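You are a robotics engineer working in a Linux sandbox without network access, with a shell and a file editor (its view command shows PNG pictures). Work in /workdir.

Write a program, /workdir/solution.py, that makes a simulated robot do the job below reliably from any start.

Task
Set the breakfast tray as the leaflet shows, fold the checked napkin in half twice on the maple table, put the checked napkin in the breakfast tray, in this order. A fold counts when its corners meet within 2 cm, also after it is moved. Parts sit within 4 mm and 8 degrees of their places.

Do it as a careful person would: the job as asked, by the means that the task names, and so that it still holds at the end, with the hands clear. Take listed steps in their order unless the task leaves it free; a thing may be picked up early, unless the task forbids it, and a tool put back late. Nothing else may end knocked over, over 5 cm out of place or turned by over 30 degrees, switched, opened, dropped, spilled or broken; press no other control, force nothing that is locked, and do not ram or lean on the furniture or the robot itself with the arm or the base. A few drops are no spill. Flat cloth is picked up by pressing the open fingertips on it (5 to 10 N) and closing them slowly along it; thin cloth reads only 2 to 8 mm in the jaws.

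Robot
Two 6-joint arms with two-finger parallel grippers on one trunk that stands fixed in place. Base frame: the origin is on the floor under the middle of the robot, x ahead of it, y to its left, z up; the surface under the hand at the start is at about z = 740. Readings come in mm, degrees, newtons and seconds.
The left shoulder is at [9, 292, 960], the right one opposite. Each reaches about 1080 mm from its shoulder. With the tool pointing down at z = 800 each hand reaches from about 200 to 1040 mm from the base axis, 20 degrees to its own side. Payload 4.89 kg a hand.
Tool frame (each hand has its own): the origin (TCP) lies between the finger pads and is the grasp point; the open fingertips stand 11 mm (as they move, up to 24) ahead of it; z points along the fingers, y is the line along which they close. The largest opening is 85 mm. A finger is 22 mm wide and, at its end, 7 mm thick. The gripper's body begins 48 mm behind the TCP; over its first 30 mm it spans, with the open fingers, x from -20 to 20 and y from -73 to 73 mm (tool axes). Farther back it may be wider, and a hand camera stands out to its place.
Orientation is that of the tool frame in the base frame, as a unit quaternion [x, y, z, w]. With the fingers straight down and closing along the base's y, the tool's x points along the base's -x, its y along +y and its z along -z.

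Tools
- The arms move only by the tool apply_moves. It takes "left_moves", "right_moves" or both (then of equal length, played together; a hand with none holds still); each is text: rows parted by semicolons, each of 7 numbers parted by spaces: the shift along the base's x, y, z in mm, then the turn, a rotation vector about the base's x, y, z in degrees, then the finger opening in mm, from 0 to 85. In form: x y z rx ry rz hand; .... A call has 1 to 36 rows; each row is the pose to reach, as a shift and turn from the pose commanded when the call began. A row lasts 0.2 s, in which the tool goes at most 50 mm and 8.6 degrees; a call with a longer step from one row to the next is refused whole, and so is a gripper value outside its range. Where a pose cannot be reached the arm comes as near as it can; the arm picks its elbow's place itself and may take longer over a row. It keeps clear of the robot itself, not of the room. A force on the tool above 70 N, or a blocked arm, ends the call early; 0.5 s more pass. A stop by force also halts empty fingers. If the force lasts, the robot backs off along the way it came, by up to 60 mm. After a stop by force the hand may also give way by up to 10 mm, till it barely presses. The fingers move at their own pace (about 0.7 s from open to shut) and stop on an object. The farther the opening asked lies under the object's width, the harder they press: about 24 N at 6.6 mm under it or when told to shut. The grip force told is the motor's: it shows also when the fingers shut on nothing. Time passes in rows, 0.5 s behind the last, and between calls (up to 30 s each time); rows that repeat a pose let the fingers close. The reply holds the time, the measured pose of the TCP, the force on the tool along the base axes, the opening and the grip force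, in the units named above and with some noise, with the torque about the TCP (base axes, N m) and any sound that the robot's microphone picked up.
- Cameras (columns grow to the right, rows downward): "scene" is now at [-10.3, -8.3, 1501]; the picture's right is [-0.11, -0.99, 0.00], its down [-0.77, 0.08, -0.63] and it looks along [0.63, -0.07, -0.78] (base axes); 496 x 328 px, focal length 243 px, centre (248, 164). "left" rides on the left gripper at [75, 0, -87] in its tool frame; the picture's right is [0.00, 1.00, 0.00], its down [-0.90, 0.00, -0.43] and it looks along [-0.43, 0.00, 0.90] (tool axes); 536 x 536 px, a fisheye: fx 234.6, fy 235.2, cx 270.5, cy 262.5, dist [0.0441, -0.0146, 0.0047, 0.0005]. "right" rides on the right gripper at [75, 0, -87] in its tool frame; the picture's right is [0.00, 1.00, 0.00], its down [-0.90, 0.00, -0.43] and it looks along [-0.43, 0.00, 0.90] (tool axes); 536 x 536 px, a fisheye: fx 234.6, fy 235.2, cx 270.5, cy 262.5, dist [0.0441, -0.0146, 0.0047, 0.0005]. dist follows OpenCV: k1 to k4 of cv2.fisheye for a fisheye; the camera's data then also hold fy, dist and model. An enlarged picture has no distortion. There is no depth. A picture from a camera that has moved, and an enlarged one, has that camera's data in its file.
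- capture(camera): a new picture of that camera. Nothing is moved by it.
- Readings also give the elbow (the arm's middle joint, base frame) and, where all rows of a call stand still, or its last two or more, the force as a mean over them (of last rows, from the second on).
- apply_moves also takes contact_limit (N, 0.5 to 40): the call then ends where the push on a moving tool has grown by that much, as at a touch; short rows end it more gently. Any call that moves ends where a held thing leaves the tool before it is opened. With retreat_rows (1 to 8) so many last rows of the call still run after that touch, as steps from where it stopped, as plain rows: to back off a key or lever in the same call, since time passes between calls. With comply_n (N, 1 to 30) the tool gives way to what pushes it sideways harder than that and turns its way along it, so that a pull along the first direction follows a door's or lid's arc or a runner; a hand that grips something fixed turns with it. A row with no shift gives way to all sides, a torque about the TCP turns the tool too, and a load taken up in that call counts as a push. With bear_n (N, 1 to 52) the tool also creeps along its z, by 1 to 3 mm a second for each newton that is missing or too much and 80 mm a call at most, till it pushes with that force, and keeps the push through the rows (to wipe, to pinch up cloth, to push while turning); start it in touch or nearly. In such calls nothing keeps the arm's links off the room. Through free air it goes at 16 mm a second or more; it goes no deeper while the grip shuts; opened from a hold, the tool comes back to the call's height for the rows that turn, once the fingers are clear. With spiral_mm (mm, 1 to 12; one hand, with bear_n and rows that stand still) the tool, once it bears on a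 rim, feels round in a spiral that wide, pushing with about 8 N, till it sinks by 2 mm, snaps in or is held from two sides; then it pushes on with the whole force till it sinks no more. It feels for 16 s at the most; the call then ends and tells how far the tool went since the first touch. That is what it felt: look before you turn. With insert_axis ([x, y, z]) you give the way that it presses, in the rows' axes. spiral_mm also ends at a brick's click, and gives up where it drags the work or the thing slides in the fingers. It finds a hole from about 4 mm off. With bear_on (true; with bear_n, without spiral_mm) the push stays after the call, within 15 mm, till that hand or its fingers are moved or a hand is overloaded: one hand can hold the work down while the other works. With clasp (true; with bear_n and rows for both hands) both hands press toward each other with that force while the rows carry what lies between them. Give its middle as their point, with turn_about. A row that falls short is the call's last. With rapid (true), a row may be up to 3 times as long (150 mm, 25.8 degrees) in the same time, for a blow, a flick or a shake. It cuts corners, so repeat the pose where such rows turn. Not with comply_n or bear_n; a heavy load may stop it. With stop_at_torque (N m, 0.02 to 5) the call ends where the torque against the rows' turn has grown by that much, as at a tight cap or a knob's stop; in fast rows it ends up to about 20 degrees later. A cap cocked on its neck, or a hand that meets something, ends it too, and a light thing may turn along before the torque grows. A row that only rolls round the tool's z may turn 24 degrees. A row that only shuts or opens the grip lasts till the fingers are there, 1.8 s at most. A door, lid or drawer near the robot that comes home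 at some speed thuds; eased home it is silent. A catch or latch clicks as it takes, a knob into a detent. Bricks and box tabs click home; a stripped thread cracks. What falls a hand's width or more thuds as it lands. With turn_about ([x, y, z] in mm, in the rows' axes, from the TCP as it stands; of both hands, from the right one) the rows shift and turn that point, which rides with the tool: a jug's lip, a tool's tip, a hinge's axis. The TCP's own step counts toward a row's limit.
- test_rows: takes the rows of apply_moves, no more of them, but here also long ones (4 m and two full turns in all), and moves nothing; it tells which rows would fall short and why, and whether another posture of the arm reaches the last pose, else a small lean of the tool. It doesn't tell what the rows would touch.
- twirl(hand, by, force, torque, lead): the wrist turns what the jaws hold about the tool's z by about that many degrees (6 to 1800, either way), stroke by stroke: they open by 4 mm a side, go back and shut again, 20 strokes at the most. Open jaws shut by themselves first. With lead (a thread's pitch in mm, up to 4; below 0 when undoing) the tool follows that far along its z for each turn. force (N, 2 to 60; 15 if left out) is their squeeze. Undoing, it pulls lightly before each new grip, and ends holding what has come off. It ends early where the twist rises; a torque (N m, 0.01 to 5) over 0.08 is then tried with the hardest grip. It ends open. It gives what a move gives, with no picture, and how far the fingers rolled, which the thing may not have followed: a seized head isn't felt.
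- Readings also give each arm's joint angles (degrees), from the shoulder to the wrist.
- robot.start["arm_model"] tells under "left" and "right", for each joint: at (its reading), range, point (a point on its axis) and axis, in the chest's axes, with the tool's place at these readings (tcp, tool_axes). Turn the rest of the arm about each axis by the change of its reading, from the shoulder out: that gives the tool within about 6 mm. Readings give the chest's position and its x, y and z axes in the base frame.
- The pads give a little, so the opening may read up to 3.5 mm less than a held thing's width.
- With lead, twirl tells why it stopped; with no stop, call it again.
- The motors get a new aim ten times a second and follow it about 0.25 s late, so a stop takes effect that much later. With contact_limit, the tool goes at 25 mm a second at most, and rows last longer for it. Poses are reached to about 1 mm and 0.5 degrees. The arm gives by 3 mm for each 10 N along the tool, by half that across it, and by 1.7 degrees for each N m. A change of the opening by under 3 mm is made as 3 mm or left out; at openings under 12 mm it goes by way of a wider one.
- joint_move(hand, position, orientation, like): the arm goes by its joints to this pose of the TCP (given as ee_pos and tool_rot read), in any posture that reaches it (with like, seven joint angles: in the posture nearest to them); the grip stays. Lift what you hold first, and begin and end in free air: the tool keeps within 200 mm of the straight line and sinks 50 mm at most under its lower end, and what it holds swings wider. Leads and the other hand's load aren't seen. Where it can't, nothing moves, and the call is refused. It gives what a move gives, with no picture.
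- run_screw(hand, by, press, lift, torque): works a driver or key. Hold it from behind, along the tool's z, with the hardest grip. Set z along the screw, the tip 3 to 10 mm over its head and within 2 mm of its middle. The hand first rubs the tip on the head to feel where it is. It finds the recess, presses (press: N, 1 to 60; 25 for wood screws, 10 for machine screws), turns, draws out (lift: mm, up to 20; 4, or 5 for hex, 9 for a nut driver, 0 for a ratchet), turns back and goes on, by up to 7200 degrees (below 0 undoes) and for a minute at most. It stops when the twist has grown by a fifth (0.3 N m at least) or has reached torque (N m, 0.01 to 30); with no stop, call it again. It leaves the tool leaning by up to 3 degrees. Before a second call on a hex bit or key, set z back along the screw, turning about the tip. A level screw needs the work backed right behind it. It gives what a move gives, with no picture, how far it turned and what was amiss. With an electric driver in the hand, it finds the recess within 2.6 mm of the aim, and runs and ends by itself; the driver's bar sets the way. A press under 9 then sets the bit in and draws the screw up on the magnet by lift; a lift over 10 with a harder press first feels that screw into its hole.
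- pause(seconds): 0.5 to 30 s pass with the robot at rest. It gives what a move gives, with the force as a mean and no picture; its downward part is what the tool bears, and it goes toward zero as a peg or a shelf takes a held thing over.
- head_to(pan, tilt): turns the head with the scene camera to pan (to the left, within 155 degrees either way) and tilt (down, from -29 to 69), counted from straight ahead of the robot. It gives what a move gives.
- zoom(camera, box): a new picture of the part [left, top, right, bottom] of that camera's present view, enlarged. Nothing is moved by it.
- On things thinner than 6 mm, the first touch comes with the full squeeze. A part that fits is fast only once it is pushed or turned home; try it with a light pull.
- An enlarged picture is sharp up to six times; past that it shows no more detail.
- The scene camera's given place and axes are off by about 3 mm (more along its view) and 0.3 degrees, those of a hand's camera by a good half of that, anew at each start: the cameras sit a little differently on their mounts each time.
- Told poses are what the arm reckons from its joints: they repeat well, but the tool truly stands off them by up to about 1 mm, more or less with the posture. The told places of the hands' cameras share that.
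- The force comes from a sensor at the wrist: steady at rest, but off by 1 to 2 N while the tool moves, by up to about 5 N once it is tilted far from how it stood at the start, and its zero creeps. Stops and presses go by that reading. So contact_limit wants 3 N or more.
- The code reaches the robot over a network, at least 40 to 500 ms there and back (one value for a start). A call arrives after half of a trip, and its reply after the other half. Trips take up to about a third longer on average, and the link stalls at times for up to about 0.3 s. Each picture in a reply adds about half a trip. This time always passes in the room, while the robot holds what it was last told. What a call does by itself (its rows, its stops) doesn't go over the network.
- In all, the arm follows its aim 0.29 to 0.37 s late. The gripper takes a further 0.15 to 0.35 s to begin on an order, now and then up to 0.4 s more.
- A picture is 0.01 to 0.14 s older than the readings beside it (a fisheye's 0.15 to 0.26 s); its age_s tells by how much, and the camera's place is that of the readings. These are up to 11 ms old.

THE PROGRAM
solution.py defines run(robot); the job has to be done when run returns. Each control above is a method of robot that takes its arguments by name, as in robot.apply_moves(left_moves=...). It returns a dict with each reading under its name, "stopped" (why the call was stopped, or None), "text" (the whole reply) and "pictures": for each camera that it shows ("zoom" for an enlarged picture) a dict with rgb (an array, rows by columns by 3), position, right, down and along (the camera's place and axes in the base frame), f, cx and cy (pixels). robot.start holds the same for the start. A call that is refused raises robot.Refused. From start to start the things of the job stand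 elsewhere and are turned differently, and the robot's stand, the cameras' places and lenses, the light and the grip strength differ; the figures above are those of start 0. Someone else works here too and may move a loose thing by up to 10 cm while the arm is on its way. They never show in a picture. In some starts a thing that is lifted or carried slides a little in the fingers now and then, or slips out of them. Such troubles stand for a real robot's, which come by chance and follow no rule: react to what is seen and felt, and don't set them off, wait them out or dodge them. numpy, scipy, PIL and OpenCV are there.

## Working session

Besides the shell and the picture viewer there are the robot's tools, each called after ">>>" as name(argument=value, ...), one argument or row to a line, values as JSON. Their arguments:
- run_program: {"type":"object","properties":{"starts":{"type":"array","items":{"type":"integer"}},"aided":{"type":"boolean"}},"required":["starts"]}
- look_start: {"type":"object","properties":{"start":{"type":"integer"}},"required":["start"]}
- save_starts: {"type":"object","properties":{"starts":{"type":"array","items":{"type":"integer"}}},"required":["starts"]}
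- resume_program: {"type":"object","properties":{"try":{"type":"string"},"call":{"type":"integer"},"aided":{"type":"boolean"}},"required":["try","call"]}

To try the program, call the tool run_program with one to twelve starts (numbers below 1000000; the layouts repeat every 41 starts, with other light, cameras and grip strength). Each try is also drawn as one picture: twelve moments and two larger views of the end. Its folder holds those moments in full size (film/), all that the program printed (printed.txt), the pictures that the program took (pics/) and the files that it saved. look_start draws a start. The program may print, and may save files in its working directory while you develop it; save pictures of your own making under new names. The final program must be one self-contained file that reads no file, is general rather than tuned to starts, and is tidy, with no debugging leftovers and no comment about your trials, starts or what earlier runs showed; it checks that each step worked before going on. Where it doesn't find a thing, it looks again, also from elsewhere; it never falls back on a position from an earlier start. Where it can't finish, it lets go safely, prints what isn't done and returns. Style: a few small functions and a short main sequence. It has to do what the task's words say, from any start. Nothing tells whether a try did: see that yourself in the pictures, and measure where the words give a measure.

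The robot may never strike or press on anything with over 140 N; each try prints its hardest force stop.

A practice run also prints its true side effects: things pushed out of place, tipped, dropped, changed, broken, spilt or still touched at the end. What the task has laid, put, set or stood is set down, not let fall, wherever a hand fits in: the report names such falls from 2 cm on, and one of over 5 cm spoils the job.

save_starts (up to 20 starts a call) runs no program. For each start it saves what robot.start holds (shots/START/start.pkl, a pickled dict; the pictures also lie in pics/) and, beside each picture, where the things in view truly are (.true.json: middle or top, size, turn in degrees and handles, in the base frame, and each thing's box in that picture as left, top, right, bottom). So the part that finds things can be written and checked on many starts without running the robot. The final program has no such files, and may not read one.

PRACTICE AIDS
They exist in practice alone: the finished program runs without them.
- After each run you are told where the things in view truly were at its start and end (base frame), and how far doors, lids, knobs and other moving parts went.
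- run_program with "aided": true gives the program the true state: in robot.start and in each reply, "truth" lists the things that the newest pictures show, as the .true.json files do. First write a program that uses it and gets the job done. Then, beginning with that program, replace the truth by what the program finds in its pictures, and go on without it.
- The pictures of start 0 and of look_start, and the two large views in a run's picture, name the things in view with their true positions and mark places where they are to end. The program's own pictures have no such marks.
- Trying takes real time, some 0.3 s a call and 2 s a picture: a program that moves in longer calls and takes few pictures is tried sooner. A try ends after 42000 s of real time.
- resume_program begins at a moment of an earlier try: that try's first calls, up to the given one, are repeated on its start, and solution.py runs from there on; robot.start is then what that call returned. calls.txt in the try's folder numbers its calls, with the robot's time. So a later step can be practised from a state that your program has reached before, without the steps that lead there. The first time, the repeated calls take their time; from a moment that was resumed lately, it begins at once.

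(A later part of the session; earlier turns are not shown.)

```bash
cd /workdir; ls -la . src dev runs | head -100; wc -l src/*.py dev/*.py
```

```text
.:
total 88
drwxr-xr-x 10 agent agent  4096 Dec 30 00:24 .
drwxr-xr-x 22 root  root   4096 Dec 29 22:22 ..
drwxr-xr-x  2 agent agent  4096 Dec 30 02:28 __pycache__
drwxr-xr-x  2 agent agent  4096 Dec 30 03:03 dev
drwxr-xr-x  2 agent agent  4096 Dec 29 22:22 pics
drwxr-xr-x 47 agent agent  4096 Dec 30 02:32 runs
drwxr-xr-x 42 agent agent  4096 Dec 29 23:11 shots
-rw-r--r--  1 agent agent 41977 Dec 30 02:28 solution.py
drwxr-xr-x  2 agent agent  4096 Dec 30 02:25 src
drwxr-xr-x  3 agent agent  4096 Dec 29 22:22 start0
drwxr-xr-x  2 agent agent  4096 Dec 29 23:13 view

dev:
total 144
drwxr-xr-x  2 agent agent 4096 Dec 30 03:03 .
drwxr-xr-x 10 agent agent 4096 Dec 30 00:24 ..
-rw-r--r--  1 agent agent 7518 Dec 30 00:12 cloth.py
-rw-r--r--  1 agent agent  815 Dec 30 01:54 dbg.py
-rw-r--r--  1 agent agent 1355 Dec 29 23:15 e1.py
-rw-r--r--  1 agent agent 1441 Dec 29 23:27 e2.py
-rw-r--r--  1 agent agent 1884 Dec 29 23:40 e3.py
-rw-r--r--  1 agent agent 4002 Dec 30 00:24 e4.py
-rw-r--r--  1 agent agent 2447 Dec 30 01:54 e5.py
-rw-r--r--  1 agent agent 9836 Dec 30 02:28 e6.py
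-rw-r--r--  1 agent agent 3822 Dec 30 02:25 fake.py
-rw-r--r--  1 agent agent 2204 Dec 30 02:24 hooks.py
-rw-r--r--  1 agent agent 1231 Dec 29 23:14 kin.py
-rw-r--r--  1 agent agent 4425 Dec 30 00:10 lib.py
-rwxr-xr-x  1 agent agent  149 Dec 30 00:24 mk.sh
-rw-r--r--  1 agent agent  638 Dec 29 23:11 mont.py
-rw-r--r--  1 agent agent  847 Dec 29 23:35 multi.py
-rw-r--r--  1 agent agent 1007 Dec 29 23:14 reach.py
-rw-r--r--  1 agent agent  649 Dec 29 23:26 show.py
-rw-r--r--  1 agent agent  994 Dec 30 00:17 t_col.py
-rw-r--r--  1 agent agent 1712 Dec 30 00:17 t_col2.py
-rw-r--r--  1 agent agent 3407 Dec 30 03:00 t_egg.py
-rw-r--r--  1 agent agent 1646 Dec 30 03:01 t_egg2.py
-rw-r--r--  1 agent agent 1462 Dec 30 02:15 t_holes.py
-rw-r--r--  1 agent agent  355 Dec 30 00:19 t_lay.py
-rw-r--r--  1 agent agent 1512 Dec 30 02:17 t_leaf.py
-rw-r--r--  1 agent agent  793 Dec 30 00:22 t_mask.py
-rw-r--r--  1 agent agent 1214 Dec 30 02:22 t_prof.py
-rw-r--r--  1 agent agent 1681 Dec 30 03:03 t_scene.py
-rw-r--r--  1 agent agent  811 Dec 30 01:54 tips.py
-rw-r--r--  1 agent agent 1243 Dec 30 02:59 util.py
-rw-r--r--  1 agent agent  518 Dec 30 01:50 views.py

runs:
total 188
drwxr-xr-x 47 agent agent 4096 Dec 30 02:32 .
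drwxr-xr-x 10 agent agent 4096 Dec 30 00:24 ..
drwxr-xr-x  4 agent agent 4096 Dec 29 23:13 003_start0
drwxr-xr-x  4 agent agent 4096 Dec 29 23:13 003_start1
drwxr-xr-x  4 agent agent 4096 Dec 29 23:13 003_start4
drwxr-xr-x  4 agent agent 4096 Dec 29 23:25 004_start0
drwxr-xr-x  4 agent agent 4096 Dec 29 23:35 005_start0
drwxr-xr-x  4 agent agent 4096 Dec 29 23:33 005_start11
drwxr-xr-x  4 agent agent 4096 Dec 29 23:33 005_start2
drwxr-xr-x  4 agent agent 4096 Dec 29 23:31 005_start3
drwxr-xr-x  4 agent agent 4096 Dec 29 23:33 005_start4
drwxr-xr-x  4 agent agent 4096 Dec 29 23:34 005_start9
drwxr-xr-x  4 agent agent 4096 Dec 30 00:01 006_start11
drwxr-xr-x  4 agent agent 4096 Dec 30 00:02 006_start13
drwxr-xr-x  4 agent agent 4096 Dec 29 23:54 006_start2
drwxr-xr-x  4 agent agent 4096 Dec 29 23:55 006_start20
drwxr-xr-x  4 agent agent 4096 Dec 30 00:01 006_start23
drwxr-xr-x  4 agent agent 4096 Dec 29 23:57 006_start29
drwxr-xr-x  4 agent agent 4096 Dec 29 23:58 006_start3
drwxr-xr-x  4 agent agent 4096 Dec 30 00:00 006_start4
drwxr-xr-x  4 agent agent 4096 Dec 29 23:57 006_start6
drwxr-xr-x  4 agent agent 4096 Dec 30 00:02 006_start9
drwxr-xr-x  4 agent agent 4096 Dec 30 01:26 007_start0
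drwxr-xr-x  4 agent agent 4096 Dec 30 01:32 007_start1
drwxr-xr-x  4 agent agent 4096 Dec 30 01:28 007_start11
drwxr-xr-x  4 agent agent 4096 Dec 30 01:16 007_start13
drwxr-xr-x  4 agent agent 4096 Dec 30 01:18 007_start15
drwxr-xr-x  4 agent agent 4096 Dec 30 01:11 007_start17
drwxr-xr-x  4 agent agent 4096 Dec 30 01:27 007_start20
drwxr-xr-x  4 agent agent 4096 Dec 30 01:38 007_start3
drwxr-xr-x  4 agent agent 4096 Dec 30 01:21 007_start4
drwxr-xr-x  4 agent agent 4096 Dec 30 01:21 007_start6
drwxr-xr-x  4 agent agent 4096 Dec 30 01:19 007_start7
drwxr-xr-x  4 agent agent 4096 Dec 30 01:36 007_start9
drwxr-xr-x  4 agent agent 4096 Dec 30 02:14 008_start1
drwxr-xr-x  4 agent agent 4096 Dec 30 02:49 009_start1
drwxr-xr-x  4 agent agent 4096 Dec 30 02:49 009_start12
drwxr-xr-x  4 agent agent 4096 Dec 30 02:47 009_start17
drwxr-xr-x  4 agent agent 4096 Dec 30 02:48 009_start19
drwxr-xr-x  4 agent agent 4096 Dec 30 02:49 009_start23
drwxr-xr-x  4 agent agent 4096 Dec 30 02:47 009_start25
drwxr-xr-x  4 agent agent 4096 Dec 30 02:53 009_start28
drwxr-xr-x  4 agent agent 4096 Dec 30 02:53 009_start3
drwxr-xr-x  4 agent agent 4096 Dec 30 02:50 009_start30
drwxr-xr-x  4 agent agent 4096 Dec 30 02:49 009_start38
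drwxr-xr-x  4 agent agent 4096 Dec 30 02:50 009_start6
drwxr-xr-x  4 agent agent 4096 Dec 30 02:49 009_start7

  243 src/a_base.py
  170 src/b_tray.py
  180 src/c_see.py
  132 src/d_act.py
  118 dev/cloth.py
   15 dev/dbg.py
   22 dev/e1.py
   23 dev/e2.py
   30 dev/e3.py
   59 dev/e4.py
   35 dev/e5.py
  125 dev/e6.py
   53 dev/fake.py
   39 dev/hooks.py
   27 dev/kin.py
   81 dev/lib.py
   17 dev/mont.py
   15 dev/multi.py
   16 dev/reach.py
   12 dev/show.py
   16 dev/t_col.py
   32 dev/t_col2.py
   50 dev/t_egg.py
   24 dev/t_egg2.py
   23 dev/t_holes.py
    9 dev/t_lay.py
   16 dev/t_leaf.py
   17 dev/t_mask.py
   18 dev/t_prof.py
   17 dev/t_scene.py
   15 dev/tips.py
   21 dev/util.py
   10 dev/views.py
 1680 total
```

```bash
cd /workdir; cat src/a_base.py src/b_tray.py
```

```text
"""Set the breakfast tray, fold the checked napkin twice and lay it in the tray."""
from dataclasses import dataclass

import cv2
import numpy as np
from scipy import ndimage
from scipy.spatial.transform import Rotation

HANDS = ('left', 'right')
KEEP = np.nan
TABLE = 740.0           # height of the table top
TOUCH = TABLE + 24.5    # height of the TCP when nearly shut fingertips rest on the table
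ARM_BASE = {'left': np.array([60.0, 420.0]), 'right': np.array([60.0, -420.0])}
PARK = {'left': (400, 480), 'right': (400, -600)}


class Trouble(Exception):
    """A step cannot be finished."""


# ---------------------------------------------------------------- plane geometry

def unit(v):
    return np.asarray(v, float) / np.linalg.norm(v)


def perp(v):
    return np.array([-v[1], v[0]])


def heading(degrees):
    return np.array([np.cos(np.radians(degrees)), np.sin(np.radians(degrees))])


def bearing(v):
    return float(np.degrees(np.arctan2(v[1], v[0])))


def wrap(value, period):
    return (value + period / 2) % period - period / 2


def dist(a, b):
    return float(np.linalg.norm(np.subtract(a, b)))


# ---------------------------------------------------------------- arms and cameras

def pose(xy=(KEEP, KEEP), z=KEEP, yaw=KEEP, tilt=KEEP, lean=KEEP, grip=KEEP):
    """A hand's way point; what is left out stays as it is.

    The fingers point down and close across the heading `yaw`. `tilt` swings them toward that
    heading, `lean` swings them to its left. The camera sits on the side opposite the heading.
    """
    return np.array([xy[0], xy[1], z, yaw, tilt, lean, grip], float)


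def attitude(p):
    return Rotation.from_euler('ZXY', [p[3], p[5], 180 - p[4]], degrees=True)


def aim(point, back, yaw, tilt, grip=KEEP):
    """The way point from which the fingers point at a place, `back` mm away."""
    way = pose(point[:2], point[2], yaw, tilt, 0, grip)
    way[:3] -= attitude(way).apply([0, 0, back])
    return way


def easy_yaw(hand, xy, yaw):
    """Of the two headings that close the fingers along the same line, the one that suits the arm."""
    outward = bearing(xy - ARM_BASE[hand])
    return outward + wrap(yaw - outward, 180)


def project(picture, points):
    d = np.asarray(points, float) - picture['position']
    x, y, z = d @ picture['right'], d @ picture['down'], d @ picture['along']
    if picture.get('model') == 'fisheye':
        radius = np.hypot(x, y) + 1e-9
        angle = np.arctan2(radius, z)
        scale = angle * np.polyval([*picture['dist'][::-1], 1], angle ** 2) / radius
    else:
        scale = 1 / np.maximum(z, 1e-3)
    return np.stack([picture['cx'] + picture['f'] * x * scale,
                     picture['cy'] + picture.get('fy', picture['f']) * y * scale], -1)


class Rig:
    """The robot, driven by absolute way points."""

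    def __init__(self, robot):
        self.robot, self.reply = robot, robot.start
        self.yaw = {hand: 0.0 for hand in HANDS}
        self.grip = {hand: min(85.0, self.width(hand)) for hand in HANDS}
        self.cameras = dict(robot.start['pictures'])
        self.mounted = {hand: (self.position(hand), self.rotation(hand)) for hand in HANDS}
        self.offset = {hand: np.zeros(3) for hand in HANDS}

    def position(self, hand):
        return np.array(self.reply[hand + '_ee_pos'], float)

    def rotation(self, hand):
        return Rotation.from_quat(self.reply[hand + '_tool_rot'])

    def width(self, hand):
        return self.reply[hand + '_gripper_width']

    def pose(self, hand):
        upright = self.rotation(hand) * Rotation.from_euler('Y', -180, degrees=True)
        yaw, lean, tilt = upright.as_euler('ZXY', degrees=True)
        yaw = self.yaw[hand] + wrap(yaw - self.yaw[hand], 360)
        return np.array([*self.position(hand), yaw, -tilt, lean, self.grip[hand]])

    def move(self, step=40, left=None, right=None, **options):
        """Take one hand or both through way points; tells why the move stopped early, if it did."""
        ways = {hand: np.atleast_2d(way) for hand, way in zip(HANDS, (left, right)) if way is not None}
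        rapid = options.get('rapid')
        paths = {hand: [self.pose(hand)] for hand in ways}
        for k in range(max(map(len, ways.values()))):
            legs = {hand: np.nan_to_num((way[k] if k < len(way) else pose()) - paths[hand][-1])
                    for hand, way in ways.items()}
            count = max(max(np.linalg.norm(leg[:3]) / step, np.abs(leg[3:6]).sum() / (20 if rapid else 8))
                        for leg in legs.values())
            count = max(1, int(np.ceil(count)))
            for hand, leg in legs.items():
                start = paths[hand][-1]
                paths[hand] += [start + leg * (i + 1) / count for i in range(count)]
                if rapid:
                    paths[hand].append(start + leg)
        for first in range(1, len(next(iter(paths.values()))), 36):
            stopped = self.send({hand: path[first:first + 36] for hand, path in paths.items()}, options)
            if stopped:
                return stopped
        return None

    def travel(self, **ways):
        """A quick move through free air."""
        return self.move(step=100, rapid=True, **ways)

    def send(self, paths, options):
        rows = {}
        for hand, path in paths.items():
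            origin, back = self.position(hand), self.rotation(hand).inv()
            table = [(*(p[:3] - origin), *(attitude(p) * back).as_rotvec(degrees=True), np.clip(p[6], 0, 85))
                     for p in path]
            rows[hand + '_moves'] = '; '.join(' '.join(f'{v:.2f}' for v in row) for row in table)
        self.reply = self.robot.apply_moves(**rows, **options)
        for hand, path in paths.items():
            self.yaw[hand], self.grip[hand] = path[-1][3], path[-1][6]
        return self.reply['stopped']

    def capture(self, camera):
        self.cameras[camera] = self.robot.capture(camera=camera)['pictures'][camera]
        if camera in HANDS:
            self.mounted[camera] = self.position(camera), self.rotation(camera)
        return self.cameras[camera]

    def camera(self, name):
        """A camera's data at its present place."""
        data = dict(self.cameras[name])
        if name in HANDS:
            origin, rotation = self.mounted[name]
            turn = self.rotation(name) * rotation.inv()
            data.update({axis: turn.apply(np.array(data[axis])) for axis in ('right', 'down', 'along')})
            data['position'] = self.position(name) + turn.apply(data['position'] - origin)
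        return data

    def zoom(self, camera, xy, half, z=TABLE):
        """An enlarged picture of a level square."""
        data = self.camera(camera)
        seen = project(data, [(xy[0] + a, xy[1] + b, z) for a in (-half, half) for b in (-half, half)])
        size = np.array(data['rgb'].shape[1::-1])
        low = np.clip(seen.min(0), 0, size - 24)
        high = np.clip(seen.max(0), low + 24, size)
        picture = dict(self.robot.zoom(camera=camera, box=[int(v) for v in (*low, *high)])['pictures']['zoom'])
        if camera in HANDS:
            picture['position'] = picture['position'] + self.rotation(camera).apply(self.offset[camera])
        return picture

    def tiles(self, camera, xy, half, z=TABLE):
        """The same in four quarters, for more detail."""
        steps = (-half / 2, half / 2)
        return [self.zoom(camera, (xy[0] + a, xy[1] + b), half / 2 + 12, z) for a in steps for b in steps]


# ---------------------------------------------------------------- top views

def blur(image, sigma):
    return cv2.GaussianBlur(np.asarray(image, np.float32), (0, 0), sigma)


def morph(mask, operation, radius):
    disc = cv2.getStructuringElement(cv2.MORPH_ELLIPSE, (2 * int(radius) + 1,) * 2)
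    return cv2.morphologyEx(mask.astype(np.uint8), operation, disc) > 0


def away(mask):
    return cv2.distanceTransform((~mask).astype(np.uint8), cv2.DIST_L2, 5)


def largest(mask, weight=None):
    labels, count = ndimage.label(mask)
    if not count:
        return mask
    return labels == 1 + np.argmax(ndimage.sum(mask if weight is None else weight, labels, range(1, count + 1)))


class Top:
    """Pictures laid on a level plane; rows run along x, columns along y.

    `light`, `red` and `yellow` are logarithms of the brightness and of two colour ratios, less
    their values on the bare table, so they depend neither on exposure nor on colour cast.
    """

    def __init__(self, pictures, centre, half, z=TABLE + 2, scale=1.0):
        self.z, self.scale, self.origin = z, scale, np.asarray(centre[:2], float) - half
        self.eye = np.asarray(pictures[0]['position'])
        steps = np.arange(int(2 * half / scale)) * scale
        grid = np.broadcast_arrays(self.origin[0] + steps[:, None], self.origin[1] + steps[None, :], float(z))
        total = weight = 0
        for picture in pictures:
            u, v = np.moveaxis(project(picture, np.stack(grid, -1)) - 0.5, -1, 0).astype(np.float32)
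            rows, columns = picture['rgb'].shape[:2]
            share = np.clip(np.minimum(np.minimum(u, columns - 1 - u), np.minimum(v, rows - 1 - v)), 0, 40)
            total = total + share[..., None] * cv2.remap(np.ascontiguousarray(picture['rgb']), u, v, cv2.INTER_LINEAR)
            weight = weight + share
        self.seen = weight > 0
        self.rgb = total / np.maximum(weight, 1e-6)[..., None]
        level = np.clip(blur(self.rgb, 1) / 255, 0.02, 0.985)
        r, g, b = np.moveaxis(np.log(level) - 0.18 * np.log(1 - level ** 4), -1, 0)
        rough = blur(np.abs(blur(g - b, 2) - blur(g - b, 8)), 6)
        plain = self.seen & (rough < 0.035) & (g - b > 0.15)
        plain = plain if plain.any() else np.ones_like(plain)
        bare = plain & (r > np.percentile(r[plain], 80) - 0.25)
        self.light, self.red, self.yellow = (c - np.median(c[bare]) for c in (r, r - g, g - b))

    def world(self, cells):
        return self.origin + np.asarray(cells, float) * self.scale

    def at(self, image, xy):
        cells = (np.asarray(xy) - self.origin) / self.scale
        flat = cells.reshape(-1, 2).T
        return ndimage.map_coordinates(np.asarray(image, np.float32), flat, order=1).reshape(cells.shape[:-1])


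# ---------------------------------------------------------------- seeing the table, the trays and the parts

FLOOR = TABLE + 4.5     # floor of either tray
BLOCK = TABLE + 17      # top of the block with the holes
HOLES = ((-88.3, 21), (-22.5, 21), (37.9, 16), (93.4, 16))    # place along the row, radius
ROW = 120.9             # distance of the row from the tray's middle
EGG_RADII = (21.1, 24.7, 31.3)      # across, to the blunt end, to the point
EGG_SEAT = 25.0         # height of an egg's foot above that of its cup


@dataclass
class Tray:
    centre: np.ndarray
    yaw: float

    def at(self, along, across):
        return self.centre + along * heading(self.yaw) + across * heading(self.yaw + 90)

    def hole(self, k):
        return self.at(HOLES[k][0], ROW)


@dataclass
class Kind:
    """A round part. It is gripped `waist` above its foot, `ahead` in front of the TCP."""
    name: str
    profile: tuple      # heights and radii of what shows
    width: float
    waist: float
    ahead: float
    clear: float        # least score of a sighting

    @property
    def height(self):
        return self.profile[-1][0]


CUP = Kind('egg cup', ((0, 19.5), (21, 19.5), (22, 22), (43.5, 24.5)), 49, 43, 0, 0.4)
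EGG = Kind('egg', ((18, 20), (24, 21), (34, 20), (42, 17.3), (49, 12.8), (54, 6.3), (55.5, 1)), 41, 24.2, 15, 0.14)
SALT = Kind('salt shaker', ((0, 14.5), (56.5, 14.5)), 30, 44, 0, 0.06)
PEPPER = Kind('pepper shaker', SALT.profile, 30, 44, 0, 0.06)


def cells(top, radius):
    steps = np.arange(-int(radius / top.scale), int(radius / top.scale) + 1) * top.scale
    return np.dstack(np.meshgrid(steps, steps, indexing='ij'))


def contrast(image, depth, band):
    """How much higher an image is just inside a shape than just outside; `depth` is 0 on its outline."""
    weight = depth * np.exp(-(depth / band) ** 2 / 2)
    weight /= np.where(weight > 0, weight[weight > 0].sum(), -weight[weight < 0].sum())
    return cv2.filter2D(np.asarray(image, np.float32), -1, weight.astype(np.float32))


def peaks(top, score, centre, radius, least):
    """The places near a centre where a score has a high point above `least`, the highest first."""
    high = np.argwhere((score == ndimage.maximum_filter(score, int(25 / top.scale))) & (score > least) & top.seen)
    found = []
    for cell in sorted(high, key=lambda cell: -score[tuple(cell)]):
        if dist(top.world(cell), centre[:2]) < radius:
            patch = cv2.getRectSubPix(np.asarray(score, np.float32), (5, 5), tuple(map(float, cell[::-1])))
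            patch = cv2.resize(patch, (25, 25), interpolation=cv2.INTER_CUBIC)
            found.append(top.world(cell + (np.array(np.unravel_index(patch.argmax(), patch.shape)) - 12) / 5))
    return found


def see_rectangle(top, image, size, least):
    grid = cells(top, np.hypot(*size) / 2 + 30)

    def fit(yaw):
        depth = np.minimum(size[0] / 2 - np.abs(grid @ heading(yaw)), size[1] / 2 - np.abs(grid @ heading(yaw + 90)))
        score = contrast(image * top.seen, depth, 9)
        return score.max(), yaw, np.unravel_index(score.argmax(), score.shape)

    rough = max(map(fit, range(0, 180, 4)))[1]
    score, yaw, cell = max(map(fit, np.arange(rough - 3, rough + 3.1, 0.5)))
    return Tray(top.world(cell), yaw) if score > least else None


def hole_score(top, k, band):
    return contrast(-top.light, HOLES[k][1] - np.linalg.norm(cells(top, 35), axis=-1), band)


def see_tray(top, known=None):
    """The breakfast tray: darker and redder than the table, with the holes at one end."""
    tray = see_rectangle(top, np.clip((top.red - 0.2 * top.light) * 6, 0, 1) * (top.yellow > -0.15), (250, 330), 0.25)
    if tray is None:
        return None
    ways = tray, Tray(tray.centre, tray.yaw - 180)
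    if known:
        return min(ways, key=lambda way: abs(wrap(way.yaw - known.yaw, 360)))
    return max(ways, key=lambda way: sum(top.at(hole_score(top, k, 5), way.hole(k)) for k in range(4)))


def see_side_tray(top):
    grey = (top.yellow < -0.25) & (np.abs(top.red + 0.25) < 0.15) & (top.light < -0.2)
    return see_rectangle(top, grey, (280, 330), 0.35)


def see_front(top):
    """The middle of the table's front edge."""
    wood = (top.seen & (np.abs(top.red) < 0.2) & (np.abs(top.yellow) < 0.2) & (top.light > -0.8))
    wood = largest(morph(wood, cv2.MORPH_OPEN, 15 / top.scale))
    columns = wood.sum(0) * top.scale > 150
    front = np.median(wood.argmax(0)[columns])
    rows = wood[int(front + 200 / top.scale):int(front + 750 / top.scale)]
    return top.world((front - 0.5, np.median(rows.argmax(1)))) + (0, 640)


def silhouette(top, profile, foot):
    heights = np.linspace(profile[0][0], profile[-1][0], 20)
    sizes = (top.eye[2] - top.z) / (top.eye[2] - foot[2] - heights)
    grid = cells(top, 75)
    return np.max([radius * size - np.linalg.norm(grid - (foot[:2] - top.eye[:2]) * (size - 1), axis=-1)
                   for radius, size in zip(np.interp(heights, *np.transpose(profile)), sizes)], 0)


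def dot_rings(top):
    """Responds to the six holes in a shaker's cap."""
    level = np.log(blur(top.rgb[..., 1], 0.4 / top.scale) + 8)
    disc = cv2.getStructuringElement(cv2.MORPH_ELLIPSE, (2 * int(2.5 / top.scale) + 1,) * 2)
    dots = blur(cv2.morphologyEx(level, cv2.MORPH_BLACKHAT, disc), 0.5 / top.scale)

    def ring(first):
        shifts = (5.5 / top.scale * heading(a) for a in range(first, first + 360, 60))
        return [cv2.warpAffine(dots, np.array([[1, 0, b], [0, 1, a]]), dots.shape[::-1]) for a, b in shifts]

    return np.max([np.min(ring(a), 0) - np.mean(ring(a + 30), 0) for a in range(0, 60, 10)], 0)


def is_white(picture, xy, foot):
    """Tells the salt from the pepper by the side that faces the camera."""
    facing = bearing(picture['position'][:2] - xy)
    side = [(*(xy + 15 * heading(facing + a)), foot + z) for a in (-25, 0, 25) for z in (18, 25, 32)]
    cap = [(*(xy + 10 * heading(a)), foot + SALT.height) for a in range(0, 360, 45)]
    levels = [ndimage.map_coordinates(picture['rgb'][..., 2], project(picture, p).T[::-1], order=0) for p in (side, cap)]
    return np.median(levels[0]) > 0.7 * np.median(levels[1])


def see_parts(picture, kind, foot, radius, scale=0.5):
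    """The feet of the upright parts of a kind within `radius` of `foot`."""
    shaker = kind in (SALT, PEPPER)
    top = Top([picture], foot, radius + 55, foot[2] + (kind.height if shaker else kind.waist), scale)
    if shaker:
        score = dot_rings(top)
    else:
        tint = -top.red - top.yellow if kind is CUP else top.red
        score = contrast(tint, silhouette(top, kind.profile, foot), 3 * scale)
    score = np.where(morph(top.seen, cv2.MORPH_ERODE, 30 / scale), score, 0)
    return [np.array([*xy, foot[2]]) for xy in peaks(top, score, foot, radius, kind.clear)
            if not shaker or is_white(picture, xy, foot[2]) == (kind is SALT)]


def see_hole(picture, k, xy):
    top = Top([picture], xy, 45, BLOCK, 0.4)
    return next(iter(peaks(top, hole_score(top, k, 0.8), xy, 14, 0.25)), None)


def egg_outline(eye, centre, axis):
    """Points of an egg's outline as a camera sees it, and the outward directions there."""
    view = unit(centre - eye)
    side, turn = unit(np.cross(view, (0, 0, 1))), np.linspace(0, 2 * np.pi, 72, endpoint=False)[:, None]
    normal = np.cos(turn) * side + np.sin(turn) * np.cross(side, view) - view * 23 / dist(centre, eye)
    across, rise = EGG_RADII[0], normal @ axis
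    length = np.where(rise > 0, EGG_RADII[2], EGG_RADII[1])
    point = across ** 2 * normal + ((length ** 2 - across ** 2) * rise)[:, None] * axis
    return centre + point / np.sqrt((point * normal).sum(1))[:, None], normal
```

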